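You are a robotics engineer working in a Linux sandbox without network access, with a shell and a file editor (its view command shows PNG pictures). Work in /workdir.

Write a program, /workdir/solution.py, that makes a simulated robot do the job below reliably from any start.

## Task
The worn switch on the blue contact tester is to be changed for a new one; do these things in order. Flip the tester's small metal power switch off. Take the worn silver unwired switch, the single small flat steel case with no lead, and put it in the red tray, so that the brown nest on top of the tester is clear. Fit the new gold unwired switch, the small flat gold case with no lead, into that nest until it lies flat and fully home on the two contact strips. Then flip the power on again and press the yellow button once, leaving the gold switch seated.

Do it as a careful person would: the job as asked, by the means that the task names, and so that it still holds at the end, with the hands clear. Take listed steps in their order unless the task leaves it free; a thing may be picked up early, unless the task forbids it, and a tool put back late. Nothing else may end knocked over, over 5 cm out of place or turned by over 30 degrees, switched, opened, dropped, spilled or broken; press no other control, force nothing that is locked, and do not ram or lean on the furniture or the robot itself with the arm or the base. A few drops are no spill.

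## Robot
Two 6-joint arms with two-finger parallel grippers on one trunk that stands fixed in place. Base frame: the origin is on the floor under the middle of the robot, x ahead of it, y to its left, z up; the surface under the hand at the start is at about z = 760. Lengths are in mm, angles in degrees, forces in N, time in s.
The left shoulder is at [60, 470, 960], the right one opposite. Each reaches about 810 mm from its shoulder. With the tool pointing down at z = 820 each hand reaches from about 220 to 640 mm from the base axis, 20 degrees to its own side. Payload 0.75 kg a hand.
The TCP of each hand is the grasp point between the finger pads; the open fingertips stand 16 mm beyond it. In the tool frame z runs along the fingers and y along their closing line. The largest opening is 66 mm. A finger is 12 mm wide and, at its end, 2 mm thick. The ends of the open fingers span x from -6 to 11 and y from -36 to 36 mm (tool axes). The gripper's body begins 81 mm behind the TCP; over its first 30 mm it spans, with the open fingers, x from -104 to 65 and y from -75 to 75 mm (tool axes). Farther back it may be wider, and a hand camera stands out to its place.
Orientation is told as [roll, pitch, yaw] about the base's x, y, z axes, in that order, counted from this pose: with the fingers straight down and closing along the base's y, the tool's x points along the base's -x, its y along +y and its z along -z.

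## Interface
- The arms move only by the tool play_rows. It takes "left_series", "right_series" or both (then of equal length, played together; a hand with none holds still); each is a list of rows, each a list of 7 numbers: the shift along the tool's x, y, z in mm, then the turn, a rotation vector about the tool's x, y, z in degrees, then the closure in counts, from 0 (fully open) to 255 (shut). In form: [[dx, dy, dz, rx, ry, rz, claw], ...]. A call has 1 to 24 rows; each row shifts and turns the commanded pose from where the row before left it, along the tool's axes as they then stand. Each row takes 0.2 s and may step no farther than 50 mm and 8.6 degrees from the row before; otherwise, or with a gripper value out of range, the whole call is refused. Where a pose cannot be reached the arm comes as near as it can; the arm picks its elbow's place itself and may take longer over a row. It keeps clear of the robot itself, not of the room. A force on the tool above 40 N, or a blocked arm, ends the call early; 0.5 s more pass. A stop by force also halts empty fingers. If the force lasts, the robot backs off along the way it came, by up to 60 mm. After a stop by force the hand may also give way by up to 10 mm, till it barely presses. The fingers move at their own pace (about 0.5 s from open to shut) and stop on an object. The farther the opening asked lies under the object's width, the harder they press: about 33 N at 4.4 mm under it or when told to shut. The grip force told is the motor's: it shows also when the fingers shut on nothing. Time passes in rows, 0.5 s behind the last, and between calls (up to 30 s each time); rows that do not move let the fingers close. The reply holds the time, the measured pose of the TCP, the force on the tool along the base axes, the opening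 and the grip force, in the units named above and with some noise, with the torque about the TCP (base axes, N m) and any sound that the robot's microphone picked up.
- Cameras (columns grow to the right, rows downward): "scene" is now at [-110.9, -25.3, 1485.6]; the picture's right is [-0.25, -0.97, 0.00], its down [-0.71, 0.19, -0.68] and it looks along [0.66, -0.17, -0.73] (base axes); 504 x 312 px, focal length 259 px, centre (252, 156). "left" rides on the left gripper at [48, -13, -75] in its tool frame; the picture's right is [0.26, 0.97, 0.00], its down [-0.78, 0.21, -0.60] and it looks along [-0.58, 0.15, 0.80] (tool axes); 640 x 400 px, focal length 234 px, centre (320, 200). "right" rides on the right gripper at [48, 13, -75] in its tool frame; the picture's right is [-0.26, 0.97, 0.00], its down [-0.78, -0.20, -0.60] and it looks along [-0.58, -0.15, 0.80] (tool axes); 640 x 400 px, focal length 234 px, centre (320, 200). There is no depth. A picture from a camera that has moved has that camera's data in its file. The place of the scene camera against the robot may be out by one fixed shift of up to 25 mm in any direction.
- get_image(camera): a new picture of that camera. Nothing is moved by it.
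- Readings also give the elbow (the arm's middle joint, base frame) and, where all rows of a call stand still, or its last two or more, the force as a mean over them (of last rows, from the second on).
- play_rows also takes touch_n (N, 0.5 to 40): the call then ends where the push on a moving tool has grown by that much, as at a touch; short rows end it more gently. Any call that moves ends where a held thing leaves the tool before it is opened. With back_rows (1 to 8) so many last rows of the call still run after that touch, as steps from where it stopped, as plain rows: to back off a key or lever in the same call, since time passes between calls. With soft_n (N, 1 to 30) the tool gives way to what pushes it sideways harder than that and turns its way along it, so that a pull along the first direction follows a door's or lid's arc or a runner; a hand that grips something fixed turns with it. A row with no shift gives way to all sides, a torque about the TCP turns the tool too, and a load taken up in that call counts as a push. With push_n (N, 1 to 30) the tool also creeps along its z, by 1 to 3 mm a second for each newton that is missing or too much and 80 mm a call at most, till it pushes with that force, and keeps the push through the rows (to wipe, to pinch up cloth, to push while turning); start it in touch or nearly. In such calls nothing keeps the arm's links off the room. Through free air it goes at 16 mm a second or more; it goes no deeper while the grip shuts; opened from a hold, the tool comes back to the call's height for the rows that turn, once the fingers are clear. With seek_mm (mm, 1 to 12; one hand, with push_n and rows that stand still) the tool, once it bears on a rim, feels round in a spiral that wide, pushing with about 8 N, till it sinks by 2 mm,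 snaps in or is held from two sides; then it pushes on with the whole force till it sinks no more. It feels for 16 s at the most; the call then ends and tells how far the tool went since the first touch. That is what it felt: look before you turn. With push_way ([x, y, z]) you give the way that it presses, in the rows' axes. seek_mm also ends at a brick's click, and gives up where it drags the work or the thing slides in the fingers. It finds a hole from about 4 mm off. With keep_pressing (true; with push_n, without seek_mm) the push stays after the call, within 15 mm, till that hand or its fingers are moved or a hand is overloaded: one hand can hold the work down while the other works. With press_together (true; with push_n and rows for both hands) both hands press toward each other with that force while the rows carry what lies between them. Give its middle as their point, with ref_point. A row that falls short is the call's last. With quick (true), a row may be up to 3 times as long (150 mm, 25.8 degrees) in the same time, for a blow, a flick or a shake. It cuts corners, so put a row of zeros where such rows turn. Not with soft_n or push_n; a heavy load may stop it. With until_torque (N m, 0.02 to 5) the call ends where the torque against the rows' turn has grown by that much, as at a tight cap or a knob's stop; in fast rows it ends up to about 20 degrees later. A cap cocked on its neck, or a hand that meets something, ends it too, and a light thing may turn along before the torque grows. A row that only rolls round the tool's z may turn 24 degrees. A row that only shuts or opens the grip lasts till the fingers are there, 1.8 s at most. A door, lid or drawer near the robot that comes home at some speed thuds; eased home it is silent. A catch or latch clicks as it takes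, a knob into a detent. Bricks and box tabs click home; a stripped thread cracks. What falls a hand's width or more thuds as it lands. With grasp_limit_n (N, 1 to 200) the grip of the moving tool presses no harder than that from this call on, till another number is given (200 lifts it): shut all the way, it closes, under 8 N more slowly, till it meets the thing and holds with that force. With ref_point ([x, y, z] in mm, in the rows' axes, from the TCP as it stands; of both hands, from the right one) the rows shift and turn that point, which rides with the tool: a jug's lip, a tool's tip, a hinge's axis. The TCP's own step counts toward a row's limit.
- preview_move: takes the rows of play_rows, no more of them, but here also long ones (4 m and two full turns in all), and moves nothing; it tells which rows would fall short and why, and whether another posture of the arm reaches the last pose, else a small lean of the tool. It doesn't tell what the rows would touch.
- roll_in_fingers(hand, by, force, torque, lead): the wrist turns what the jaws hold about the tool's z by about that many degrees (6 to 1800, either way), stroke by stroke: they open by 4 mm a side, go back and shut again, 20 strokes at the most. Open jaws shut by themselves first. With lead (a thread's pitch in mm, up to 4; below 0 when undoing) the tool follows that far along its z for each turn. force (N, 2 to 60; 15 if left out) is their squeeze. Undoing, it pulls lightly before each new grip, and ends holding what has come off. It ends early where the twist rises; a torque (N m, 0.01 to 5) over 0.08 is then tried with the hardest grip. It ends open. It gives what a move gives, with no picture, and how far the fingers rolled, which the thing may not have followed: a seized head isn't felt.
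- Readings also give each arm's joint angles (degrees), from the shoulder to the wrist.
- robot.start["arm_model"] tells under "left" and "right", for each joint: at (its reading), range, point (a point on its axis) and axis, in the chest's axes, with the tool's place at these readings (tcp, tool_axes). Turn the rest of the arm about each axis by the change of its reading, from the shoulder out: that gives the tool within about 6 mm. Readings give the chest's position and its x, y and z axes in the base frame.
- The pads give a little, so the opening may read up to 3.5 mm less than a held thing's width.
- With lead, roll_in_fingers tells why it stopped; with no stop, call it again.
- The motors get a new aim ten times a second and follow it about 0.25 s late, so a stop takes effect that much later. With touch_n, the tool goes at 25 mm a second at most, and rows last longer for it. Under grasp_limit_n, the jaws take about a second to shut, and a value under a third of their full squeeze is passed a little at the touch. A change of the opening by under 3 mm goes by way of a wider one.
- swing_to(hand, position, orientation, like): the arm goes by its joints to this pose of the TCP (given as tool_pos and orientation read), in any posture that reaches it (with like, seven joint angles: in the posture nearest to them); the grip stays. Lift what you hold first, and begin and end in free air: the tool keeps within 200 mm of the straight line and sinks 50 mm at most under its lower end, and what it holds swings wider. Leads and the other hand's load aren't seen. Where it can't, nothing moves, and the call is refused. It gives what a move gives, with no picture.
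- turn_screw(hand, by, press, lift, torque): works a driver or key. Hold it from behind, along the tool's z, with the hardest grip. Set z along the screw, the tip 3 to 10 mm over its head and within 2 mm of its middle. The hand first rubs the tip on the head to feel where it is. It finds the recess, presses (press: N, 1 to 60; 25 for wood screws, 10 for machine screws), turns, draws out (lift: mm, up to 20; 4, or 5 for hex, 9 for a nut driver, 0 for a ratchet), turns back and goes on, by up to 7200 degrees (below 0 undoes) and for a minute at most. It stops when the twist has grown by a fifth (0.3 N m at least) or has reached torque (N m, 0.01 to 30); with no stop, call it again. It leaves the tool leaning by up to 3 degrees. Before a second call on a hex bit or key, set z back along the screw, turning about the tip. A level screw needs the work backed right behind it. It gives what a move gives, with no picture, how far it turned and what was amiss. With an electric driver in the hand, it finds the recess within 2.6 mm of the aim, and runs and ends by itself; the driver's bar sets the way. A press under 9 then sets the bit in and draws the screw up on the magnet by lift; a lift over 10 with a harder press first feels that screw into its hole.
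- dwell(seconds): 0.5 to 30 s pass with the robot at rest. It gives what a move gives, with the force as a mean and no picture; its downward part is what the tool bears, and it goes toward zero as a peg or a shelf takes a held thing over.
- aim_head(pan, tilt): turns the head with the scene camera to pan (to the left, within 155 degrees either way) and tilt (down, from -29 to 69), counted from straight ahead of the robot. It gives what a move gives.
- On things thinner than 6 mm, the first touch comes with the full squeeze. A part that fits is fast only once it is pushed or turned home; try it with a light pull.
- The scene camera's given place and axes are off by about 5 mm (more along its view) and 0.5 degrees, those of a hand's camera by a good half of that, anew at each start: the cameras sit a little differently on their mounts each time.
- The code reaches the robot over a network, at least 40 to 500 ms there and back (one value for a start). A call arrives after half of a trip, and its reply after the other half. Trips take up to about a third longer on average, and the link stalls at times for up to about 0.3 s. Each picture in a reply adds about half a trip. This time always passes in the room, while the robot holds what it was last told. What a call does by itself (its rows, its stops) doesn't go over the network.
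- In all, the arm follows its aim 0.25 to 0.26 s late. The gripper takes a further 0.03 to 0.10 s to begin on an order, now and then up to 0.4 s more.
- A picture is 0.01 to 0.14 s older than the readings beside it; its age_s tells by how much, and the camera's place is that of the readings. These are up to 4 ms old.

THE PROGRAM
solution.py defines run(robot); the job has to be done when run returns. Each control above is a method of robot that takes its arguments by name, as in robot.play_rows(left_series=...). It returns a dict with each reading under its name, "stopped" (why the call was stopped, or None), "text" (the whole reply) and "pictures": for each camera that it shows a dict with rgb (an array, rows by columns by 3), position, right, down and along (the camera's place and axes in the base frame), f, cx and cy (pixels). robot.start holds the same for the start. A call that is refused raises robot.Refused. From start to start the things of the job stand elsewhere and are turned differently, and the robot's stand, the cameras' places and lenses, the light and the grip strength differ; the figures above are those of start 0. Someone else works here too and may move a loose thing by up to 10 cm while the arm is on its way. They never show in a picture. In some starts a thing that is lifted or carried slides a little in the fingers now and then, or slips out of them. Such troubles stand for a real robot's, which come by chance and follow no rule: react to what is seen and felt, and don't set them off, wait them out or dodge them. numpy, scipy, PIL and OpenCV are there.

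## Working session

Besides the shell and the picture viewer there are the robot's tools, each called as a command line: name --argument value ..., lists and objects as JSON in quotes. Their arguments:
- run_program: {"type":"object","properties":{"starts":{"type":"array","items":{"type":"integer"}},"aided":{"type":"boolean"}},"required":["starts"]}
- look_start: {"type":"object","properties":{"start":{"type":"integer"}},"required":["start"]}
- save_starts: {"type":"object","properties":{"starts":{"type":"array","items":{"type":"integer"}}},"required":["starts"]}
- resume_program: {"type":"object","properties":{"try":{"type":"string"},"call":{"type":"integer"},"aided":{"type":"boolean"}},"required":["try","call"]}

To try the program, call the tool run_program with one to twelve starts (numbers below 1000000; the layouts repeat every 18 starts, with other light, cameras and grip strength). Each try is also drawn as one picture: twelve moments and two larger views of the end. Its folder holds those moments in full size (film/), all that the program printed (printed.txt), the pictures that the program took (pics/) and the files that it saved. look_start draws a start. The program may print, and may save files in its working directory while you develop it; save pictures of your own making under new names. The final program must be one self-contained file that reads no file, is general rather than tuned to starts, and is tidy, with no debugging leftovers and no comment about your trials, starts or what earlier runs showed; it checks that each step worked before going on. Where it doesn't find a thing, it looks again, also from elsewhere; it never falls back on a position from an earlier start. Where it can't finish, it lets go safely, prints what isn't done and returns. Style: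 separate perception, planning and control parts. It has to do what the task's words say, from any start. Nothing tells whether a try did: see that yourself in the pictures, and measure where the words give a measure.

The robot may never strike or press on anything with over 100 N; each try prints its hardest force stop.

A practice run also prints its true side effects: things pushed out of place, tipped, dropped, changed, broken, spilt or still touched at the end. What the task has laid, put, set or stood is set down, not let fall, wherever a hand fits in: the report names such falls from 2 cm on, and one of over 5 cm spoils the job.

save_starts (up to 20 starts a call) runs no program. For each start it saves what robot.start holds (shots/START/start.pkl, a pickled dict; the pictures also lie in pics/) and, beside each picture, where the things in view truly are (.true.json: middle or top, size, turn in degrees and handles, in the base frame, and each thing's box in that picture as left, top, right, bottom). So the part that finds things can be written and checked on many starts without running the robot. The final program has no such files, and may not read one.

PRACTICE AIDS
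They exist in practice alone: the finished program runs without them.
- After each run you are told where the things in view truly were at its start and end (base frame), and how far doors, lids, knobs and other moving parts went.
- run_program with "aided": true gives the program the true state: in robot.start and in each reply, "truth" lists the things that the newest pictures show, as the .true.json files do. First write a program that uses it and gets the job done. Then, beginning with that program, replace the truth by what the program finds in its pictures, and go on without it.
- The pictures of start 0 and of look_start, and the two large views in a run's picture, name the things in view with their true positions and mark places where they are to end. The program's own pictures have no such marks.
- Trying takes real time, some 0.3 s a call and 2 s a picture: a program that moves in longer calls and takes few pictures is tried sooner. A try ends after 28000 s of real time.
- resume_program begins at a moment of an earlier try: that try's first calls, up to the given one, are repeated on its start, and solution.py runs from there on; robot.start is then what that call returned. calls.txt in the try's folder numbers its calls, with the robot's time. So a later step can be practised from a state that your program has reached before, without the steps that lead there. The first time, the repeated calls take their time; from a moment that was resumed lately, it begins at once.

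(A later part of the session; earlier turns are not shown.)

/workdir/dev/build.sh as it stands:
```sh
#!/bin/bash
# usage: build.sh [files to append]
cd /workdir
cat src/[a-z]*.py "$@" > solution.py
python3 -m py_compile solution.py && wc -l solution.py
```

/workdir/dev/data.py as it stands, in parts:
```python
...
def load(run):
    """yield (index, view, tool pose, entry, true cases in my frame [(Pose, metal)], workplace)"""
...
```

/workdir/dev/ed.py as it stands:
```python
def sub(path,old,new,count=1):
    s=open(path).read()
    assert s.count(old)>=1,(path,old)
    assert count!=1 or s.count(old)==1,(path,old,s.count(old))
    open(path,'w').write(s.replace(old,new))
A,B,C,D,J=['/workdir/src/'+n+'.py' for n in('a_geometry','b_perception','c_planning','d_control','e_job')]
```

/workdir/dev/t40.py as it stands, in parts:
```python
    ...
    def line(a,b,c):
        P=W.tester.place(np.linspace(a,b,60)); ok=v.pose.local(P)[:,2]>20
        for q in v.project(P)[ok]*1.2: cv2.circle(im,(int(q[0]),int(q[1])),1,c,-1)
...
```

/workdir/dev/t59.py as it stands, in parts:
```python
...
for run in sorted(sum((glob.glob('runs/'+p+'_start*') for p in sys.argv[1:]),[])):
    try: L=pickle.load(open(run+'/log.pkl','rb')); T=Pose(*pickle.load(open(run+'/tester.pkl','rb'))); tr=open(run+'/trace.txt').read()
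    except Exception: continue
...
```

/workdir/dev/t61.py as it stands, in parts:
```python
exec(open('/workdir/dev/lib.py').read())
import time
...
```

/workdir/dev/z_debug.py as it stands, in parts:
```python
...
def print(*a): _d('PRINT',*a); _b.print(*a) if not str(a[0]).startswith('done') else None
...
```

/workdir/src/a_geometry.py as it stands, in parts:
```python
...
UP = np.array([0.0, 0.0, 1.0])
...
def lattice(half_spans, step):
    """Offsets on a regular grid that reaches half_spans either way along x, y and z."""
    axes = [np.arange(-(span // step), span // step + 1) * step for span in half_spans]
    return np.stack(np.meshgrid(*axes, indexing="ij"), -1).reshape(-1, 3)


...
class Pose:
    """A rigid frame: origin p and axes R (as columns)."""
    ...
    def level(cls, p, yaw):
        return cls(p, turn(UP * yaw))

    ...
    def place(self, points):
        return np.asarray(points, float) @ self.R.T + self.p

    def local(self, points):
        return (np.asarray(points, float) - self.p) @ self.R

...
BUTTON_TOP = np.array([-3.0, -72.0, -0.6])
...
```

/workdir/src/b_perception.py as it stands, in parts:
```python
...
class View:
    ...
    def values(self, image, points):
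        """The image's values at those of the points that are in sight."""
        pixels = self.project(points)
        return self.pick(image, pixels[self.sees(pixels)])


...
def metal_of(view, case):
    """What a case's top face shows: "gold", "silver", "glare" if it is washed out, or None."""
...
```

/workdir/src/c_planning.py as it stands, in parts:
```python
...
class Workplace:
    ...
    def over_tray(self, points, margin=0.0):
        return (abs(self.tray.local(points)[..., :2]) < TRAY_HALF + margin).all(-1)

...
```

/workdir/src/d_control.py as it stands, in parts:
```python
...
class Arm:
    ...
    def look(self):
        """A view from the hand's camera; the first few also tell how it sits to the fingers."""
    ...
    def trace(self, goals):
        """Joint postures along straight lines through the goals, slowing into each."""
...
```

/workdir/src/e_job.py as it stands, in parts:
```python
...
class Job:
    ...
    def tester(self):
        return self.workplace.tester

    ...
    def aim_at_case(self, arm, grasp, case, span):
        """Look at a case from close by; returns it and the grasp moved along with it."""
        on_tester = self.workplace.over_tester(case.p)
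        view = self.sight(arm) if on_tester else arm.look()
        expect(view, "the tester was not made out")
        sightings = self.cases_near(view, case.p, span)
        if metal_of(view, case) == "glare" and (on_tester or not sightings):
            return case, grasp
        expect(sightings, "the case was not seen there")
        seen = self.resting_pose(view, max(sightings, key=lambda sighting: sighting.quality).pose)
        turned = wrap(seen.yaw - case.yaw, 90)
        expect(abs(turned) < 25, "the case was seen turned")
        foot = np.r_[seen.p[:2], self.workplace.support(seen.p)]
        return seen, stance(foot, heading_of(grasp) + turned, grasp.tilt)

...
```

View /workdir/dev/a.png

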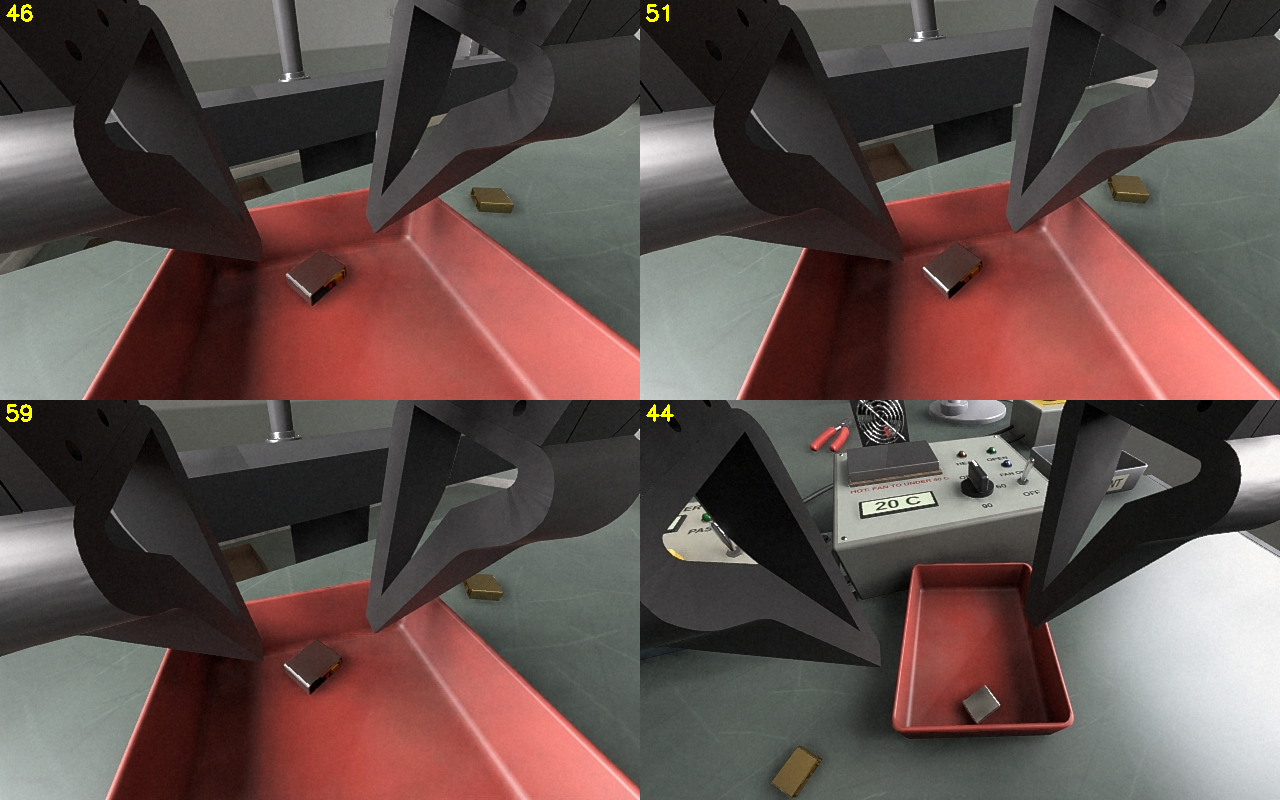

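```bash
cd /workdir && cat src/b_perception.py
```

```text
# ======================================================================================
# Perception
# ======================================================================================

Outline = namedtuple("Outline", "points tangents tints parts sides")
Fit = namedtuple("Fit", "pose outline seen matched")
Sighting = namedtuple("Sighting", "pose quality metal alone")
ON_EDGE = "on edge"  # stands for the metal of a case whose face is not in view

# Takes log(R, G, B) to brightness and two colour differences of like weight.
OPPONENT = np.array([[0.33, 0.33, 0.33], [1.3, -1.3, 0.0], [0.5, 0.5, -1.0]], np.float32).T


def camera_pose(picture):
    axes = np.column_stack([picture["right"], picture["down"], picture["along"]])
    return Pose(picture["position"], Rotation.from_matrix(axes).as_matrix())


class View:
    """A picture, the camera's pose as best known, and which pixels the fingers leave clear."""

    def __init__(self, picture, pose):
        self.rgb = np.asarray(picture["rgb"], np.float32)
        self.log = np.log(self.rgb + 12)
        fine, coarse = (cv2.GaussianBlur(self.log, (0, 0), sigma) for sigma in (0.7, 2.5))
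        self.detail = (fine - coarse) @ OPPONENT
        self.pose = pose
        self.focal = picture["f"]
        self.centre = np.array([picture["cx"], picture["cy"]]) - 0.5
        self.clear = np.zeros(self.rgb.shape[:2], np.uint8)
        self.clear[3:-3, 3:-3] = 1

    def hide(self, solids):
        for corners in solids:
            hull = cv2.convexHull(np.rint(self.project(corners)).astype(np.int32))
            cv2.fillConvexPoly(self.clear, hull, 0)
            cv2.polylines(self.clear, [hull], True, 0, 5)

    def project(self, points):
        local = self.pose.local(points)
        return local[..., :2] * self.focal / np.maximum(local[..., 2:], 5.0) + self.centre

    def sight_line(self, point):
        """The step along the line of sight through a point that rises by 1 mm."""
        return (self.pose.p - point) / (self.pose.p - point)[2]

    def pixels_per_mm(self, point):
        return self.focal / max(self.pose.local(point)[2], 30.0)

    def pick(self, image, pixels):
        """Nearest-pixel values; places outside the picture read its border."""
        cols = np.clip(pixels[..., 0] + 0.5, 0, image.shape[1] - 1).astype(np.intp)
        rows = np.clip(pixels[..., 1] + 0.5, 0, image.shape[0] - 1).astype(np.intp)
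        return image[rows, cols]

    def sees(self, pixels):
        return self.pick(self.clear, pixels) > 0

    def sample(self, image, pixels):
        """Interpolated values at a two-dimensional array of pixels."""
        return cv2.remap(image, pixels.astype(np.float32), None, cv2.INTER_LINEAR,
                         borderMode=cv2.BORDER_REPLICATE)

    def values(self, image, points):
        """The image's values at those of the points that are in sight."""
        pixels = self.project(points)
        return self.pick(image, pixels[self.sees(pixels)])


def trace_outline(view, pose, parts, spacing):
    """Points along the parts' silhouettes, in the model's frame, about spacing pixels apart."""
    pieces = []
    for number, part in enumerate(parts):
        pixels = view.project(pose.place(part.corners))
        hull = cv2.convexHull(pixels.astype(np.float32), returnPoints=False)[:, 0]
        for a, b in zip(hull, np.roll(hull, -1)):
            count = int(np.clip(length(pixels[b] - pixels[a]) / spacing, 1, 60))
            edge = part.corners[b] - part.corners[a]
            steps = (np.arange(count)[:, None] + 0.5) / count
            pieces.append((part.corners[a] + steps * edge, np.tile(edge / length(edge), (count, 1)),
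                           np.tile(part.tint, (count, 1)), np.full(count, number),
                           np.full(count, len(pieces))))
    return Outline(*(np.concatenate(column) for column in zip(*pieces)))


def project_outline(view, pose, outline):
    """The outline's points in the base frame, their pixels and outward normals there."""
    points = pose.place(outline.points)
    pixels = view.project(points)
    along = view.project(points + outline.tangents @ pose.R.T) - pixels
    normals = along[:, ::-1] * [1, -1] / (length(along)[:, None] + 1e-9)
    return points, pixels, normals


def contrast(difference, tints):
    """Strength of an inside-minus-outside difference of log colours, by each point's tint."""
    if tints.any():
        return (difference * tints).sum(-1)
    return length(difference @ OPPONENT)


def probe(view, pose, outline, offsets, slack, full=0.2):
    """Edge evidence from 0 to 1 for each offset of the model (rows) and outline point (columns).

    slack is how far (mm) an edge may lie from the outline; hidden points give NaN.
    """
    points, pixels, normals = project_outline(view, pose, outline)
    middle = np.average(points, axis=0, weights=view.sees(pixels) + 1e-3)
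    gap = max(1.2, slack * view.pixels_per_mm(middle))
    image = cv2.GaussianBlur(view.log, (0, 0), 0.4 * gap)
    evidence = []
    for chunk in np.array_split(offsets, 1 + len(offsets) * len(points) // 200000):
        pixels = view.project(points + chunk[:, None])
        inner, outer = pixels - gap * normals, pixels + gap * normals
        strength = contrast(view.pick(image, inner) - view.pick(image, outer), outline.tints)
        evidence.append(np.where(view.sees(inner) & view.sees(outer),
                                 np.clip(strength / full, -0.5, 1), np.nan))
    return np.concatenate(evidence)


def find_edges(view, pixels, normals, tints, reach):
    """Sub-pixel distance along each normal to the best edge within reach, or NaN."""
    steps = np.arange(-reach - 3, reach + 3.1, 0.5)
    probes = pixels[:, None] + steps[:, None] * normals[:, None]
    slope = gaussian_filter1d(view.sample(view.log, probes), 1.8, axis=1, order=1)
    strength = contrast(-slope, tints[:, None]) * view.sees(probes)
    peaks = (strength == maximum_filter(strength, (1, 3))) & (abs(steps) <= reach)
    best = np.clip((peaks * strength / (1 + (steps / reach) ** 2)).argmax(1), 6, len(steps) - 7)
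    rows = np.arange(len(pixels))

    # The edge's middle is taken on the plain colours, as logarithms pull it to the dark side.
    colours = view.sample(view.rgb, probes)
    jump = colours[rows, best + 3] - colours[rows, best - 3]
    rise = gaussian_filter1d((colours * jump[:, None]).sum(-1), 1.0, axis=1, order=1)
    window = best[:, None] + np.arange(-3, 4)
    weights = np.maximum(rise[rows[:, None], window], 0) ** 2 + 1e-9
    distance = (weights * steps[window]).sum(1) / weights.sum(1)
    found = peaks[rows, best] & (strength[rows, best] > 0.008)
    return np.where(found, distance, np.nan)


def fit_pose(view, parts, pose, freedom, reaches, spacing=4):
    """Move a model from pose until its outline lies on the picture's edges.

    freedom is how far it may plausibly shift along (mm) and turn about (degrees) the base's
    x, y and z; reaches are the shrinking widths (pixels) of the search for edges.
    """
    start, change = pose, np.zeros(6)
    stiffness = np.diag(1 / np.maximum(freedom, 1e-3) ** 2)
    for reach in reaches:
        outline = trace_outline(view, pose, parts, spacing)
        _, pixels, normals = project_outline(view, pose, outline)
        distance = find_edges(view, pixels, normals, outline.tints, reach)
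        found = np.isfinite(distance)
        edges = pixels + np.nan_to_num(distance)[:, None] * normals
        for scale in reach * np.array([0.6, 0.4, 0.25, 0.2, 0.2]):
            points = pose.place(outline.points)
            here = view.project(points)
            miss = ((edges - here) * normals).sum(1)
            gain = np.column_stack([((view.project(points + 0.1 * axis) - here) * normals).sum(1)
                                    for axis in np.eye(3)]) / 0.1
            jacobian = np.hstack([gain, np.radians(np.cross(points - pose.p, gain))])
            weighted = jacobian.T * (found / (1 + (miss / scale) ** 2) ** 2)
            change += np.linalg.solve(weighted @ jacobian + stiffness,
                                      weighted @ miss - stiffness @ change)
            pose = start.displaced(change)
    return Fit(pose, outline, view.sees(pixels), found & (abs(miss) < 0.5 * reach))


def distinct_best(scores, places, count, apart):
    """Indices of up to count top scores whose places lie apart from one another."""
    scores, chosen = np.array(scores, float), []
    while len(chosen) < count and np.isfinite(scores).any():
        chosen.append(int(np.nanargmax(scores)))
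        scores[length(places - places[chosen[-1]]) < apart] = np.nan
    return chosen


def plan_view(view, height, pitch):
    """The bench as seen from above at this height: places, log colours and what is in sight."""
    xs, ys = np.arange(150, 800, pitch), np.arange(-550, 550, pitch)
    places = np.stack(np.meshgrid(xs, ys, [height], indexing="ij"), -1)[:, :, 0]
    pixels = view.project(places)
    return places, view.sample(view.log, pixels), view.sees(pixels)


def summits(places, relief, least):
    """The places of a relief's peaks that rise above least, highest first."""
    peaks = (relief == maximum_filter(relief, 7)) & (relief > least)
    return places[peaks][np.argsort(-relief[peaks])]


def find_spots(view, height, tint, size, count):
    """Places at this height where a patch of about this size stands out in this tint."""
    places, colours, seen = plan_view(view, height, size / 8)
    value = colours @ np.float32(tint)
    relief = cv2.GaussianBlur(value, (0, 0), 2.0) - cv2.GaussianBlur(value, (0, 0), 7.0)
    return summits(places, relief * seen, 0.02)[:count]


def find_novelties(before, after):
    """Places on the bench where a view shows detail that an earlier one from there does not."""
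    places, _, _ = plan_view(before, BENCH_Z + 4, 4.0)
    old, new = (cv2.GaussianBlur(length(view.sample(view.detail, before.project(places))),
                                 (0, 0), 2.5) for view in (before, after))
    return summits(places, new - 1.5 * maximum_filter(old, 3), 0.012)


# ---- the fingers ---------------------------------------------------------------------

def fit_fingers(view, tool, opening):
    """Where the open fingers are in a view whose camera was placed by the nominal mount.

    Returns their pose and the share of their outline that lies on edges.
    """
    parts = [Part(corners, PLAIN) for corners in both_fingers(FINGER_END, opening)]
    outline = trace_outline(view, tool, parts, 4)
    outline = Outline(*(column[outline.points[:, 2] > -9.4] for column in outline))
    offsets = lattice((10, 10, 10), 1.0) @ tool.R.T
    evidence = probe(view, tool, outline, offsets, 0.7, full=0.4)
    scores = np.nanmean(evidence, 1) - 0.0005 * length(offsets) ** 2
    best = None
    for index in distinct_best(scores, offsets, 6, 3.0):
        fit = fit_pose(view, parts, tool.shifted(offsets[index]), [3, 3, 3, 0.4, 0.4, 0.4],
                       (6, 4, 3, 2, 2), spacing=3)
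        real = fit.outline.points[:, 2] > -9.4
        shares = [fit.matched[real & (fit.outline.sides == side)].mean()
                  for side in np.unique(fit.outline.sides[real])]
        if best is None or np.mean(shares) > best[1]:
            best = fit.pose, np.mean(shares)
    return best


# ---- the tester ----------------------------------------------------------------------

def part_scores(evidence, outline):
    """Mean evidence of each part, with hidden points counting as none."""
    return np.stack([np.nan_to_num(evidence[:, outline.parts == part]).mean(1)
                     for part in np.unique(outline.parts)], 1)


def search_tester(view):
    """Rough poses of the tester in a view, from its button or its nest; likeliest first."""
    offsets = lattice((6, 6, 0), 3.0)
    level = BENCH_Z + RIM_HEIGHT - 4
    seeds = [(spot, BUTTON_TOP * [1, 1, 0]) for spot in find_spots(view, level, WARM, 24, 8)]
    seeds += [(spot, np.zeros(3)) for spot in find_spots(view, level, RED, 50, 5)]
    scores, poses = [], []
    for spot, feature in seeds:
        for yaw in range(-90, 91, 6):
            pose = Pose.level(spot + 4 * UP - turn(UP * yaw) @ feature, yaw)
            outline = trace_outline(view, pose, TESTER_PARTS, 3)
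            panel, _, nest, knob = part_scores(probe(view, pose, outline, offsets, 4.0), outline).T
            score = np.minimum(nest, knob) + np.minimum(2 * panel, nest)
            scores.append(score.max())
            poses.append(pose.shifted(offsets[score.argmax()]))
    best = distinct_best(scores, np.array([pose.p for pose in poses]), 3, 60.0)
    return [fit_pose(view, TESTER_PARTS, poses[index], [8, 8, 0, 0, 0, 5], (3, 2, 2), 2).pose
            for index in best if scores[index] > 0.6]


def track_tester(view, expected, doubt):
    """The tester's exact pose in a hand's view, within doubt (mm) of expected, or None."""
    def refine(pose, reaches):
        return fit_pose(view, TESTER_PARTS, pose, [doubt / 2] * 3 + [doubt / 8] * 3, reaches)

    step = max(2.5, doubt / 9)
    outline = trace_outline(view, expected, TESTER_PARTS, 9)
    offsets = lattice((doubt, doubt, doubt * 0.6), step)
    scores = part_scores(probe(view, expected, outline, offsets, step) - 0.3, outline).sum(1)
    fits = [refine(expected.shifted(offsets[index]), (10, 7, 4, 2.5, 2))
            for index in distinct_best(scores, offsets, 5, 2 * step)]
    fits += [refine(expected, (30, 22, 15, 10, 7, 4, 2.5, 2)[first:]) for first in (0, 4)]
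    best = max(fits, key=lambda fit: fit.matched.sum() - 0.4 * fit.seen.sum())
    best = refine(best.pose, (5, 3, 2, 2))
    sides = np.bincount(best.outline.sides, best.matched)
    parts = np.bincount(best.outline.parts, best.matched)
    sound = (best.matched.sum() >= max(40, 0.6 * best.seen.sum())
             and (sides >= 3).sum() >= 4 and (parts >= 6).sum() >= 2)
    return best.pose if sound else None


def read_display(view, tester):
    """The display's inkiness from 0 to 1 on a grid, NaN where hidden; None if mostly hidden."""
    pixels = view.project(tester.place(DISPLAY_MIDDLE + lattice((6, 42, 0), 1.0)))
    seen = view.sees(pixels)
    if seen.mean() < 0.6:
        return None
    brightness = view.sample(view.rgb, pixels[None])[0].mean(-1)
    return np.where(seen, 1 - brightness / np.percentile(brightness[seen], 90), np.nan)


def shows_text(ink):
    return np.nanpercentile(ink, 90) > 0.25


def same_text(ink, other):
    both = np.isfinite(ink + other)
    return np.corrcoef(ink[both], other[both])[0, 1] > 0.55


# ---- the tray and the clutter ----------------------------------------------------------

def turned_grids(centre, span, pitch, step):
    """Square grids of places round centre, turned step by step through half a circle."""
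    grid = square_grid(span, pitch)
    return [(yaw, Pose.level(centre, yaw).place(grid)) for yaw in range(0, 180, step)]


def tray_votes(view, places):
    """For points of a view, 1 where they are red like the tray, -1 where not, 0 where hidden."""
    redness = cv2.blur(view.log @ np.float32(RED), (3, 3))
    votes = np.clip((redness - np.median(redness) - 0.2) / 0.1, -1, 1) * view.clear
    return view.pick(votes, view.project(places))


def silhouette_sums(rays, votes, steps):
    """The sum of the votes of the rays that meet the tray, for its middle at each pair of steps.

    A ray is a row of points in the tray's axes.  Those inside the tray follow one another, so
    their number less that of such pairs of neighbours is 1 for a ray that meets it.
    """
    inside = abs(rays[..., :2, None] - steps) < TRAY_HALF[:, None]
    terms = np.concatenate([inside, inside[:, 1:] & inside[:, :-1]], axis=1).astype(np.float32)
    signs = np.where(np.arange(terms.shape[1]) < inside.shape[1], 1, -1)
    weighted = terms[:, :, 0] * np.float32(np.outer(votes, signs))[..., None]
    return np.tensordot(weighted, terms[:, :, 1], ((0, 1), (0, 1)))


def find_tray(view, expected, span):
    """The red tray's pose within span of where it is expected, or None.

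    Where the view leaves it open, the pose nearest to the expected one is taken.
    """
    places = np.r_[expected.p[:2], BENCH_Z + TRAY_HEIGHT / 2] + square_grid(span + 60, 6.0)
    red = np.maximum(tray_votes(view, places), 0)
    cover = cv2.blur(red, (21, 21), borderType=cv2.BORDER_CONSTANT)
    if cover.max() < 0.3:
        return None
    middle = places[cover == cover.max()][0]
    places = middle + lattice((180, 180, 0), 6.0)
    votes = tray_votes(view, places)
    rises = np.linspace(-0.5, 0.5, 5)[:, None] * TRAY_HEIGHT
    rays = np.array([place + rises * view.sight_line(place) for place in places[votes != 0]])

    scores, poses = [], []
    for yaw in np.arange(0, 180, 6) + expected.yaw:
        axes = Pose.level(np.r_[middle[:2], BENCH_Z], yaw)
        centres = axes.place(square_grid(60, 4.0))
        score = silhouette_sums(axes.local(rays), votes[votes != 0], np.arange(-60, 61, 4.0))
        score -= 0.4 * np.minimum(length(centres - expected.p), 60)
        score -= 0.2 * abs(wrap(yaw - expected.yaw, 180))
        scores.append(score.max())
        poses.append(Pose.level(centres[score == score.max()][0], yaw))
    return poses[np.argmax(scores)] if max(scores) > 140 else None


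def find_clutter(view):
    """Places on the bench that lie in a broad patch of fine detail, such as a bunch of wires."""
    places, colours, seen = plan_view(view, BENCH_Z + 10, 4.0)
    brightness = colours.mean(-1)
    detail = cv2.blur(abs(brightness - cv2.blur(brightness, (3, 3))), (3, 3)) > 0.035
    broad = cv2.morphologyEx(np.uint8(detail & seen), cv2.MORPH_OPEN, np.ones((11, 11), np.uint8))
    return places[broad > 0]


# ---- the switch cases ------------------------------------------------------------------

def case_like_places(view, centre, span):
    """Rough poses of smooth, sharply bounded, case-sized rectangles on the level of centre."""
    scores, poses = [], []
    for yaw, places in turned_grids(centre, span + 15, 1.5, 10):
        pixels = view.project(places + CASE_SIZE[2] * UP)
        plan = view.sample(view.detail, pixels)
        rough = np.sqrt(cv2.blur((plan ** 2).sum(-1), (7, 11)))
        contrasts = []
        for axis, window, half in ((0, (11, 1), 8), (1, (1, 15), 6)):
            strips = cv2.blur(plan, window)
            steps = length(np.roll(strips, 1, axis) - np.roll(strips, -1, axis))
            contrasts += [np.roll(steps, way * half, axis) for way in (-1, 1)]
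        contrasts = np.array(contrasts) / (np.array(contrasts) + 0.04 + 3 * rough)
        score = contrasts.mean(0) + contrasts.min(0)
        in_sight = cv2.blur(view.sees(pixels) * 1.0, (9, 13)) > 0.9
        score *= in_sight & (length(places - centre) <= span)
        peaks = (score == maximum_filter(score, 7)) & (score > 0.3)
        scores += list(score[peaks])
        poses += [Pose.level(place, yaw) for place in places[peaks]]
    best = distinct_best(scores, np.array([pose.p for pose in poses]), 6, 10.0)
    return [poses[index] for index in best]


def case_evidence(view, pose, offsets):
    """How well sharp edges bear out a case at each of these offsets from pose, from 0 to 2."""
    outline = trace_outline(view, pose, CASE_PARTS, 2.5 * view.pixels_per_mm(pose.p))
    points, _, normals = project_outline(view, pose, outline)
    pixels = view.project(points + offsets[:, None])
    steps = length(view.sample(view.detail, pixels + 1.5 * normals)
                   - view.sample(view.detail, pixels - 1.5 * normals))
    faces = pose.place(lattice((9, 6, 0), 3.0) + CASE_SIZE[2] * UP) + offsets[:, None]
    rough = length(view.sample(view.detail, view.project(faces))).mean(1, keepdims=True)
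    evidence = np.where(view.sees(pixels), steps / (steps + 0.1 + rough), 0.3)
    counts = np.bincount(outline.sides)
    sides = [evidence[:, outline.sides == side].mean(1) for side in np.flatnonzero(counts >= 4)]
    return evidence.mean(1) + np.min(sides, axis=0)


def fit_case(view, pose, freedom):
    """The case model drawn onto the edges near pose, and how well it lies on them (0 to 1)."""
    scale = view.pixels_per_mm(pose.p)
    reaches = np.maximum(scale * np.array([1.6, 1.2, 1.0]), 1.6)
    fit = fit_pose(view, CASE_PARTS, pose, freedom, reaches, spacing=max(1.5, 1.2 * scale))
    return fit.pose, fit.matched.sum() / max(fit.seen.sum(), 0.6 * len(fit.seen))


def metal_of(view, case):
    """What a case's top face shows: "gold", "silver", "glare" if it is washed out, or None."""
    face = view.values(view.rgb, case.place(lattice((8, 6, 0), 2.0) + CASE_SIZE[2] * UP))
    if len(face) < 20:
        return None
    red, green, blue = np.median(face, axis=0) + 8
    warmth = np.log(red / blue)
    if np.log(red / green) > 0.24 or not -0.25 < warmth < 0.82:
        return None
    washed_out = red - 8 > 0.95 * np.percentile(view.rgb[..., 0], 99.9)
    return "gold" if warmth > 0.27 else "glare" if washed_out else "silver"


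def lies_alone(view, case):
    """Whether a case has plain ground around it, unlike anything in a bunch of wires."""
    around = lattice((30, 30, 0), 2.0)
    detail = view.values(view.detail, case.place(around[length(around) > 19] + 4 * UP))
    return len(detail) > 0 and np.median(length(detail)) < 0.045


def best_match(scores, guesses, offsets):
    """The top score in a table of guesses (rows) and their offsets (columns), and its pose."""
    guess, offset = np.unravel_index(np.argmax(scores), np.shape(scores))
    return np.max(scores), guesses[guess].shifted(offsets[offset])


def sight_case(view, guess):
    """A sighting of the case near guess and on its level."""
    guesses = [Pose.level(guess.p, guess.yaw + turned) for turned in (-4, 4)]
    offsets = lattice((5, 5, 0), 1.0)
    score, start = best_match([case_evidence(view, pose, offsets) for pose in guesses],
                              guesses, offsets)
    pose, share = fit_case(view, start, [3, 3, 1, 2, 2, 8])
    score = max(score, case_evidence(view, pose, lattice((0.5, 0.5, 0), 0.5)).max())
    level = Pose.level(pose.p + (guess.p - pose.p)[2] * view.sight_line(pose.p), pose.yaw)
    return Sighting(level, score + share, metal_of(view, pose), lies_alone(view, pose))


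def find_cases(view, centre, span):
    """Sightings of the cases that lie within span of centre and about on its level."""
    sightings = []
    for rough in case_like_places(view, centre, span):
        either_way = [sight_case(view, Pose.level(rough.p, rough.yaw + yaw)) for yaw in (0, 90)]
        sightings.append(max(either_way, key=lambda sighting: sighting.quality))
    return [sighting for sighting in sightings if sighting.quality > 1.45 and sighting.metal]


def find_oddments(view, centre, span):
    """Level poses, with x along their length, of lone things of about a case's size but of any
    outline, such as a case that stands on its edge.  The tray's creases do not count as edges."""
    places = centre + square_grid(span, 1.5)
    pixels = view.project(places)
    all_red = ~maximum_filter(tray_votes(view, places) < 1, 3)
    edges = (length(view.sample(view.detail, pixels)) > 0.075) & ~all_red
    busy = cv2.dilate(np.uint8(edges | ~view.sees(pixels)), np.ones((5, 5), np.uint8))
    count, labels = cv2.connectedComponents(np.pad(busy, 1, constant_values=1))
    poses = []
    for label in range(2, count):
        points = places[edges & (labels[1:-1, 1:-1] == label)]
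        if len(points) > 50:
            variances, axes = np.linalg.eigh(np.cov(points[:, :2].T))
            if 2.5 < variances[0] ** 0.5 < 9 and 6 < variances[1] ** 0.5 < 12:
                poses.append(Pose.level(points.mean(0), bearing(axes[:, 1])))
    return poses


def may_be(sighting, metal, leads):
    """Whether a sighting may be of the case of this metal, given where that is thought to lie."""
    distance = length((leads - sighting.pose.p)[:, :2]).min()
    if sighting.metal == "glare":
        return distance < 45
    if sighting.metal == "gold":
        return metal == "gold"
    # Other steel cases lie about the bench, so anything but gold is trusted only nearby.
    return sighting.metal in (metal, ON_EDGE) and distance < 170


def fit_held_case(view, tool, load):
    """The held case's pose in the tool's frame, allowing for a slide since it was last known.

    The pads hide its ends, so it is told by lines that run from pad to pad: three that should be
    edges (its top's far and near one, and the near lower one) and three on its smooth top.
    """
    up, across = load.R[:, 2], lattice((0, 5, 0), 1.0)
    half_depth = CASE_SIZE[:2] / 2 @ abs(load.R[1, 1::-1])
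    section = np.array([[1, 1], [-1, 1], [-1, 0], [-0.5, 1], [0, 1], [0.5, 1]])
    lines = section @ [np.cross([0, half_depth, 0], up), CASE_SIZE[2] * up]
    slides = lattice((7, 0, 4), 0.25)
    points = load.p + slides[:, None] + (lines[:, None] + across).reshape(-1, 3)
    pixels = view.project(tool.place(points))
    along = pixels[0, 1] - pixels[0, 0]
    gap = along[::-1] * [1.5, -1.5] / length(along)
    steps = view.sample(view.detail, pixels + gap) - view.sample(view.detail, pixels - gap)
    steps = steps.reshape(len(slides), len(lines), len(across), 3)
    edges, rough = length(steps[:, :3].mean(2)), length(steps[:, 3:]).mean((1, 2))
    scores = edges / (edges + 0.07) @ [1.3, 0.8, 0.3] - 4 * rough - abs(slides) @ [0.035, 0, 0.13]
    return load.shifted(slides[scores.argmax()])


def fit_nested_case(views, tester, rest, spans):
    """The score and pose of the case that several views of the nest bear out best, among those
    that lie within spans of rest, a pose in the tester's frame."""
    offsets = lattice((*spans, 0), 0.5) @ tester.R.T
    guesses = [tester @ rest @ Pose.level(np.zeros(3), yaw) for yaw in range(82, 99, 4)]
    evidence = np.array([[case_evidence(view, guess, offsets) for guess in guesses]
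                         for view in views])
    maps = evidence.reshape(len(views), len(guesses), round(4 * spans[0]) + 1, -1)
    scores = maximum_filter(maps, (1, 1, 2, 2)).mean(0)  # each view may be out by a step
    return best_match(scores.reshape(len(guesses), -1), guesses, offsets)


def seating_margin(views, tester):
    """By how much views of the nest favour a gold case flat on the pocket's floor over one that
    leans on a wall.  Near a wall the two look alike, so a flat case counts for less there."""
    flat, case = fit_nested_case(views, tester, Pose(POCKET_Z * UP), (3.5, 3.5))
    if flat < 0.9 or not {metal_of(view, case) for view in views} & {"gold", "glare"}:
        return -np.inf
    leaning = max(fit_nested_case(views, tester, *rest)[0] for rest in LEANING_RESTS)
    return flat - leaning - 0.03 * abs(tester.local(case.p)[:2]).max()


def room_in_pocket(case):
    """The least gap between a case, given in the tester's frame, and the pocket's walls."""
    corners = case.place(CASE_BLOCK[:4])
    return (POCKET_HALF - abs(corners[:, :2])).min()
```

```bash
cd /workdir && cat > dev/t62.py <<'E'
import glob,re,numpy as np
num=r'\[\s*(-?[\d.]+)\s+(-?[\d.]+)\s+(-?[\d.]+)\s*\]'
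n=0;bad=[]
for f in sorted(glob.glob('runs/0[23]*_start*/trace.txt')):
    tray=None; look=None; phase=None
    for l in open(f):
        if l.startswith('LOCATE '): phase=l.split()[1]
        if l.startswith(' look#'): look=l.strip()
        m=re.match(r'  tray '+num,l)
        if m: tray=np.array(m.groups(),float)
        if l.startswith('  cases') and tray is not None:
            for m in re.finditer(num+r' y\S+ t\S+ q(\S+) (\w+)',l):
                p=np.array(m.groups()[:3],float)
                if np.linalg.norm((p-tray)[:2])<62:
                    n+=1
                    if m.group(5)=='gold': bad.append((f[5:16],phase,look[:48],m.group(4)))
print(n,len(bad)); [print(b) for b in bad[:30]]
E
python3 dev/t62.py
```

```text
535 27
('021_start22', 'silver', 'look#49 l tip[-292.4 -242.3   39.9] h-15 l10 w65', '1.56')
('021_start22', 'silver', 'look#50 l tip[-323.4 -183.5   40.4] h-1 l1 w65.7', '1.64')
('021_start22', 'silver', 'look#50 l tip[-323.4 -183.5   40.4] h-1 l1 w65.7', '1.51')
('022_start22', 'gold', 'look#60 l tip[-299.1 -282.    44.9] h-0 l10 w65.', '1.63')
('022_start22', 'gold', 'look#61 l tip[-298.4 -279.6   43.1] h0 l10 w65.7', '1.58')
('023_start17', 'silver', 'look#70 r tip[-182.  -188.5   41.9] h-45 l0 w66.', '1.62')
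('023_start22', 'silver', 'look#33 l tip[-259.8 -261.    45.5] h-0 l10 w66.', '1.53')
('023_start22', 'silver', 'look#57 l tip[-271.6 -242.4   41. ] h0 l10 w66.0', '1.64')
('023_start22', 'silver', 'look#62 l tip[-290.5 -259.8   42.8] h0 l10 w66.0', '1.56')
('026_start16', 'silver', 'look#50 l tip[-106.6 -191.   -44.9] h-38 l24 w47', '2.07')
('026_start16', 'silver', 'look#51 l tip[-108.9 -188.8  -57.6] h-38 l23 w47', '1.97')
('026_start16', 'silver', 'look#52 l tip[-214.9 -155.5   45.2] h-30 l20 w66', '1.89')
('026_start16', 'silver', 'look#53 l tip[-211.6 -157.9   46.4] h-30 l20 w66', '1.75')
('026_start22', 'silver', 'look#126 l tip[-287.5 -261.3   39.9] h0 l11 w65.', '1.53')
('026_start22', 'silver', 'look#142 l tip[-288.7 -261.2   43.5] h0 l10 w65.', '1.48')
('026_start22', 'silver', 'look#157 l tip[-288.9 -260.    40.2] h-0 l10 w66', '1.53')
('026_start22', 'silver', 'look#157 l tip[-288.9 -260.    40.2] h-0 l10 w66', '1.51')
('037_start15', 'silver', 'look#46 r tip[-174.9 -302.2  -32.8] h-87 l24 w48', '1.88')
('037_start17', 'silver', 'look#40 r tip[-186.2 -239.8  -56.4] h-105 l8 w47', '1.99')
('037_start17', 'silver', 'look#63 r tip[-105.9 -171.2   42.7] h30 l0 w65.8', '1.50')
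('037_start17', 'silver', 'look#73 r tip[-120.6 -169.6   44.9] h-0 l0 w65.8', '1.73')
('037_start17', 'silver', 'look#74 r tip[-107.9 -170.9   41.6] h30 l0 w65.8', '1.50')
('037_start17', 'silver', 'look#79 r tip[ -77.8 -194.    38.9] h30 l0 w65.8', '2.00')
('037_start17', 'silver', 'look#82 r tip[-126.7 -167.5   42.9] h-0 l0 w65.8', '1.67')
('037_start17', 'silver', 'look#83 r tip[-120.6 -169.3   43.4] h-0 l0 w65.8', '1.64')
('037_start17', 'silver', 'look#95 r tip[-102.7 -232.2   41.8] h-45 l0 w65.', '1.55')
('037_start17', 'silver', 'look#95 r tip[-102.7 -232.2   41.8] h-45 l0 w65.', '1.69')
```

```bash
cd /workdir && cat dev/lib.py; cat > dev/t63.py <<'E'
exec(open('/workdir/dev/lib.py').read())
import glob,re,pickle,os
num=r'\[\s*(-?[\d.]+)\s+(-?[\d.]+)\s+(-?[\d.]+)\s*\]'
rows=[]
for f in sorted(glob.glob('runs/0[23]*_start*/trace.txt')):
    d=os.path.dirname(f)
    if not os.path.exists(d+'/log.pkl') or not os.path.exists(d+'/tester.pkl') or int(d[5:8])<26: continue
    L=pickle.load(open(d+'/log.pkl','rb')); T=pickle.load(open(d+'/tester.pkl','rb'))
    if T is None: continue
    T=Pose(*T); tray=None; k=None
    for l in open(f):
        if l.startswith(' look#'): k=int(l.split()[0][5:])
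        m=re.match(r'  tray '+num,l)
        if m: tray=np.array(m.groups(),float)
        if l.startswith('  cases'):
            for m in re.finditer(num+r' y(\S+) t\S+ q(\S+) (\w+)',l):
                if float(m.group(5))<1.75: continue
                p=np.array(m.groups()[:3],float); e=L[k]
                c=T@Pose.level(p,float(m.group(4))); cam=Pose(*e['pose'])
                loc=cam.local(c.place(lattice((8,6,0),2.0)+8*UP)); px=np.rint(loc[:,:2]*e['f']/loc[:,2:]+e['c']).astype(int)
                px=px[(px>=0).all(1)&(px[:,0]<640)&(px[:,1]<400)]
                if len(px)<20: continue
                r,g,b=np.median(e['rgb'][px[:,1],px[:,0]],0)+8
                rows.append((np.log(r/g),np.log(g/b),['silver','gold','glare'].index(m.group(6)),tray is not None and np.linalg.norm((p-tray)[:2])<75))
rows=np.array(rows); np.save('dev/cols.npy',rows); print(len(rows))
im=np.full((700,700,3),255,np.uint8)
X=lambda a:int(200+a*1000); Y=lambda a:int(560-a*800)
for v in np.arange(-.2,.8,.1): cv2.line(im,(X(v),0),(X(v),700),(220,)*3); cv2.line(im,(0,Y(v)),(700,Y(v)),(220,)*3); cv2.putText(im,f'{v:.1f}',(X(v),690),0,.4,(0,0,0)); cv2.putText(im,f'{v:.1f}',(2,Y(v)),0,.4,(0,0,0))
for a,b,c,t in rows: cv2.circle(im,(X(a),Y(b)),3 if t else 2,(0,0,255) if t else [(90,90,90),(0,170,220),(255,0,0)][int(c)],-1)
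cv2.imwrite('dev/a.png',im)
E
python3 dev/t63.py
```

```text
import glob,pickle,json,sys,time
exec(''.join(open(f).read() for f in sorted(glob.glob('/workdir/src/[a-z]_*.py'))))
np.set_printoptions(suppress=True,linewidth=170,precision=2)
def start(s): return pickle.load(open(f'/workdir/shots/{s}/start.pkl','rb'))
def truth(s):
    T={}
    for c in ['scene','left','right']:
        for t in json.load(open(f'/workdir/shots/{s}/pics/000_{c}.true.json'))['things']:
            n=t['name']
            if n=='unwired switch': n='gold' if t['centre'][2]<800 else 'silver'
            T[n]=t
    return T
def read_pose(r,h): return Pose(r[h+'_tool_pos'],Rotation.from_euler('xyz',r[h+'_orientation'],degrees=True).as_matrix()@FINGERS_DOWN)
def draw(view,fits,s=2):
    im=cv2.resize(view.rgb.astype(np.uint8),None,fx=s,fy=s,interpolation=cv2.INTER_CUBIC)
    for f in fits:
        for q,a,m in zip(view.project(f.pose.place(f.outline.points)),f.seen,f.matched):
            if abs(q).max()<5000: cv2.circle(im,(int((q[0]+.5)*s),int((q[1]+.5)*s)),1,(0,255,0) if m else (255,0,255) if a else (0,128,255),-1)
    return im
1985
```

View /workdir/dev/a.png

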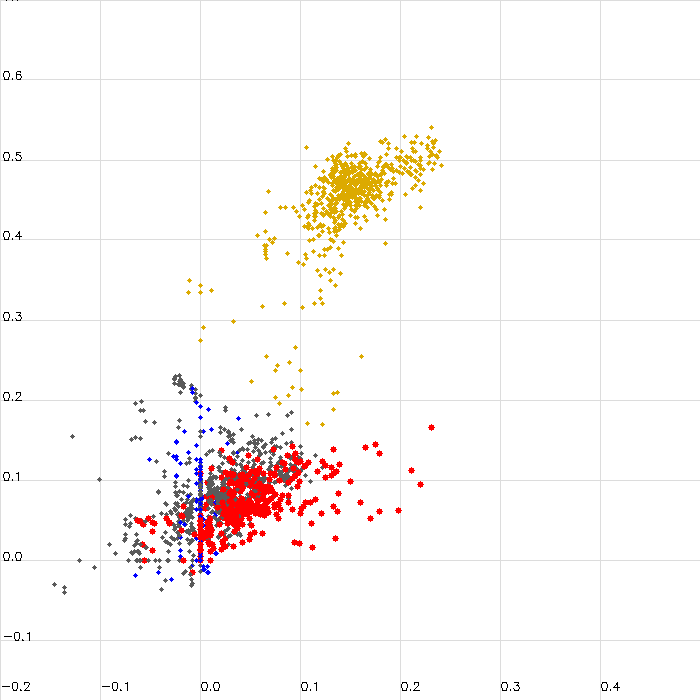

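```bash
cd /workdir && ls shots | wc -l && ls shots | tr '\n' ' ' && cat > dev/t64.py <<'E'
exec(open('/workdir/dev/lib.py').read())
import glob,re,pickle,os
# per run and camera: colours of gold (all views where it was sighted well), nest rim, panel, bench
num=r'\[\s*(-?[\d.]+)\s+(-?[\d.]+)\s+(-?[\d.]+)\s*\]'
def col(e,P):
    cam=Pose(*e['pose']); loc=cam.local(P); px=np.rint(loc[:,:2]*e['f']/loc[:,2:]+e['c']).astype(int)
    px=px[(px>=0).all(1)&(px[:,0]<640)&(px[:,1]<400)]
    if len(px)<20: return None
    r,g,b=np.median(e['rgb'][px[:,1],px[:,0]],0)+8; return np.log(r/g),np.log(g/b)
out={}
for f in sorted(glob.glob('runs/0[123]*_start*/trace.txt')):
    d=os.path.dirname(f)
    if not os.path.exists(d+'/log.pkl') or not os.path.exists(d+'/tester.pkl') or int(d[5:8])<20: continue
    L=pickle.load(open(d+'/log.pkl','rb')); T=pickle.load(open(d+'/tester.pkl','rb'))
    if T is None: continue
    T=Pose(*T); k=None; s=int(d.split('start')[1])
    for l in open(f):
        if l.startswith(' look#'): k=int(l.split()[0][5:])
        if l.startswith('  cases'):
            for m in re.finditer(num+r' y(\S+) t\S+ q(\S+) (\w+)',l):
                if float(m.group(5))<1.75 or m.group(6)!='gold': continue
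                c=T@Pose.level(np.array(m.groups()[:3],float),float(m.group(4))); v=col(L[k],c.place(lattice((8,6,0),2.0)+8*UP))
                if v: out.setdefault((s,L[k]['side']),{}).setdefault('gold',[]).append(v)
    for e in L[:4]:
        v=col(e,T.place(np.vstack([lattice((3,20,0),2.0)+[x,0,0] for x in(-17,17)])))
        if v: out.setdefault((s,e['side']),{}).setdefault('nest',[]).append(v)
rows=[(k,np.median(v['gold'],0),np.max(v['gold'],0),np.median(v['nest'],0) if 'nest' in v else None,len(v['gold'])) for k,v in out.items() if 'gold' in v]
rows.sort(key=lambda r:-r[1][0])
for r in rows[:14]+rows[-4:]: print(*r)
N=np.array([np.median(v['nest'],0) for v in out.values() if 'nest' in v]); print(np.percentile(N,[0,10,50,90,100],axis=0)); print(np.percentile(N[:,0]-N[:,1],[0,10,50,90,100]))
print(len(rows),np.percentile([r[1][0] for r in rows],[0,10,50,90,100]))
E
python3 dev/t64.py
```

```text
18
0 1 10 11 12 13 14 15 16 17 2 3 4 5 6 7 8 9 (32, 'right') [0.23 0.54] [0.23 0.54] [0.44 0.35] 1
(26, 'left') [0.22 0.49] [0.24 0.53] [0.44 0.31] 65
(50, 'left') [0.21 0.51] [0.22 0.53] [0.35 0.29] 7
(14, 'left') [0.21 0.51] [0.21 0.52] [0.45 0.39] 6
(22, 'left') [0.2  0.49] [0.23 0.53] [0.46 0.34] 51
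(16, 'left') [0.19 0.48] [0.23 0.51] [0.47 0.39] 109
(62, 'left') [0.19 0.49] [0.2 0.5] [0.39 0.3 ] 12
(47, 'left') [0.19 0.51] [0.2  0.53] [0.4  0.37] 5
(62, 'right') [0.18 0.49] [0.18 0.49] [0.36 0.26] 1
(60, 'right') [0.18 0.52] [0.18 0.52] [0.35 0.33] 1
(32, 'left') [0.18 0.5 ] [0.19 0.53] [0.23 0.43] 6
(47, 'right') [0.18 0.5 ] [0.18 0.5 ] None 1
(58, 'left') [0.18 0.46] [0.2  0.48] [0.43 0.36] 11
(28, 'left') [0.18 0.45] [0.19 0.45] [0.36 0.25] 4
(13, 'right') [0.08 0.44] [0.1  0.46] None 6
(57, 'left') [0.07 0.39] [0.07 0.41] [0.31 0.26] 11
(31, 'right') [0.06 0.32] [0.06 0.32] None 1
(40, 'left') [0.   0.34] [0.01 0.35] [0.27 0.3 ] 5
[[0.23 0.19]
 [0.32 0.25]
 [0.37 0.31]
 [0.44 0.38]
 [0.47 0.44]]
[-0.2   0.03  0.06  0.11  0.15]
86 [0.   0.11 0.15 0.18 0.23]
```

```bash
cd /workdir && cat > dev/t65.py <<'E'
exec(open('/workdir/dev/lib.py').read())
import glob,re,pickle,os
def col(e,P):
    cam=Pose(*e['pose']); loc=cam.local(P)
    if loc[:,2].min()<20: return None
    px=np.rint(loc[:,:2]*e['f']/loc[:,2:]+e['c']).astype(int)
    px=px[(px>=0).all(1)&(px[:,0]<640)&(px[:,1]<400)]
    if len(px)<20: return None
    r,g,b=np.median(e['rgb'][px[:,1],px[:,0]],0)+8; return np.log(r/g),np.log(g/b)
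B=[];N=[]
for f in sorted(glob.glob('runs/0[23]*_start*/trace.txt')):
    d=os.path.dirname(f)
    if not os.path.exists(d+'/log.pkl') or not os.path.exists(d+'/tester.pkl') or int(d[5:8])<26: continue
    L=pickle.load(open(d+'/log.pkl','rb')); T=pickle.load(open(d+'/tester.pkl','rb'))
    if T is None: continue
    T=Pose(*T); lines=open(f).read().split('\n')
    for l,m in zip(lines,lines[1:]+['']):
        if l.startswith(' look#') and m.startswith('  correct ['):
            e=L[int(l.split()[0][5:])]
            v=col(e,T.place(BUTTON_TOP+lattice((6,6,0),2.0)))
            if v: B.append(v)
            v=col(e,T.place(np.vstack([lattice((2,20,0),2.0)+[x,0,0] for x in(-18,18)])))
            if v: N.append(v)
rows=np.load('dev/cols.npy')
im=np.full((800,800,3),255,np.uint8)
X=lambda a:int(150+a*900); Y=lambda a:int(700-a*450)
for v in np.arange(-.2,1.6,.1): cv2.line(im,(X(v),0),(X(v),800),(220,)*3); cv2.line(im,(0,Y(v)),(800,Y(v)),(220,)*3); cv2.putText(im,f'{v:.1f}',(X(v),790),0,.4,(0,0,0)); cv2.putText(im,f'{v:.1f}',(2,Y(v)),0,.4,(0,0,0))
for a,b,c,t in rows: cv2.circle(im,(X(a),Y(b)),1,(0,0,255) if t else [(90,90,90),(0,170,220),(255,0,0)][int(c)],-1)
for a,b in B: cv2.circle(im,(X(a),Y(b)),2,(0,160,0),-1)
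for a,b in N: cv2.circle(im,(X(a),Y(b)),2,(160,0,160),-1)
cv2.line(im,(X(.02),Y(0)),(X(.5),Y(.8)),(0,0,0))
cv2.imwrite('dev/a.png',im)
E
python3 dev/t65.py
```

```text
(no output)
```

View /workdir/dev/a.png

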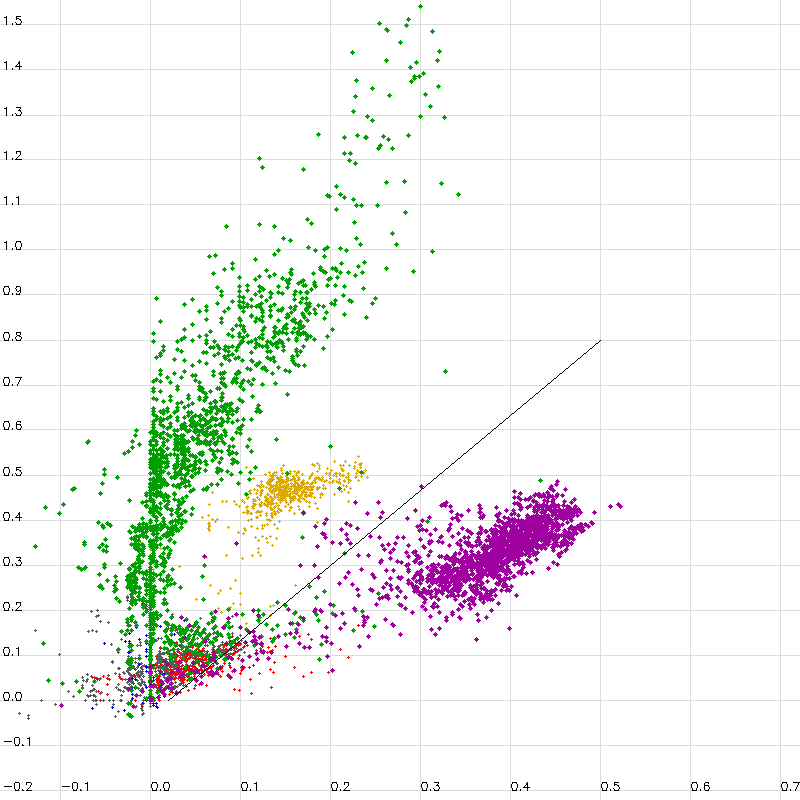

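```bash
cd /workdir && python3 - <<'E'
import glob,re,numpy as np
num=r'\[\s*(-?[\d.]+)\s+(-?[\d.]+)\s+(-?[\d.]+)\s*\]'
n=0;bad=[]
for f in sorted(glob.glob('runs/0[23]*_start*/trace.txt')):
    for l in open(f):
        if l.startswith('  cases 8'):
            for m in re.finditer(num+r' y\S+ t\S+ q(\S+) (\w+)',l):
                p=np.array(m.groups()[:3],float); n+=1
                if np.linalg.norm(p[:2]-[-3,-72])<16: bad.append((f[5:16],p,m.group(4),m.group(5)))
print(n,len(bad)); [print(b) for b in bad[:30]]
E
```

```text
2237 0
```

```bash
cd /workdir && python3 - <<'E'
exec(open('dev/ed.py').read())
sub(B,'''    warmth = np.log(red / blue)
    if np.log(red / green) > 0.24 or not -0.25 < warmth < 0.82:
        return None
    washed_out = red - 8 > 0.95 * np.percentile(view.rgb[..., 0], 99.9)
    return "gold" if warmth > 0.27 else "glare" if washed_out else "silver"
''','''    redness, yellowness = np.log([red / green, green / blue])
    if redness + yellowness > 0.27:  # warm, but so are the nest and steel that mirrors the tray
        return "gold" if redness < 0.6 * yellowness + 0.03 and yellowness < 0.65 else None
    if redness > 0.24 or redness + yellowness < -0.25:
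        return None
    washed_out = red - 8 > 0.95 * np.percentile(view.rgb[..., 0], 99.9)
    return "glare" if washed_out else "silver"
''')
sub(J,'''        """Look at a case from close by; returns it and the grasp moved along with it."""
''','''        """Look at a case from close by; returns it and the grasp moved along with it.  Where it
        may be hard to make out, as it mirrors the lamp or the tray, the earlier sighting holds."""
''')
sub(J,'''        if metal_of(view, case) == "glare" and (on_tester or not sightings):
            return case, grasp
''','''        mirrors = metal_of(view, case) == "glare" or self.workplace.over_tray(case.p)
        if mirrors and (on_tester or not sightings):
            return case, grasp
''')
E
dev/build.sh dev/z_debug.py dev/z_wall.py; python3 dev/lint.py; sed -n 1,60p runs/037_start12/trace.txt >/dev/null; grep -E '^(FOUND|PLAN|DROP|  true)' runs/037_start12/trace.txt | tail -8
```

```text
1976 solution.py
FOUND [-140.4 -310.   -69. ] y145.2 t0.0 q2.34 silver
PLAN inf None direct
  true [-145. -309.  -68.] y-35 t0 [-160.  -32.  -72.] y-90 t0 [-178. -252.  -56.] y-90 t0
FOUND [-140.4 -310.   -69. ] y145.3 t0.0 q2.32 silver
PLAN inf None direct
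  true [-145. -309.  -68.] y-35 t0 [-160.  -32.  -72.] y-90 t0 [-178. -252.  -56.] y-90 t0
FOUND [-140.5 -310.   -69. ] y145.4 t0.0 q2.33 silver
PLAN inf None direct
```

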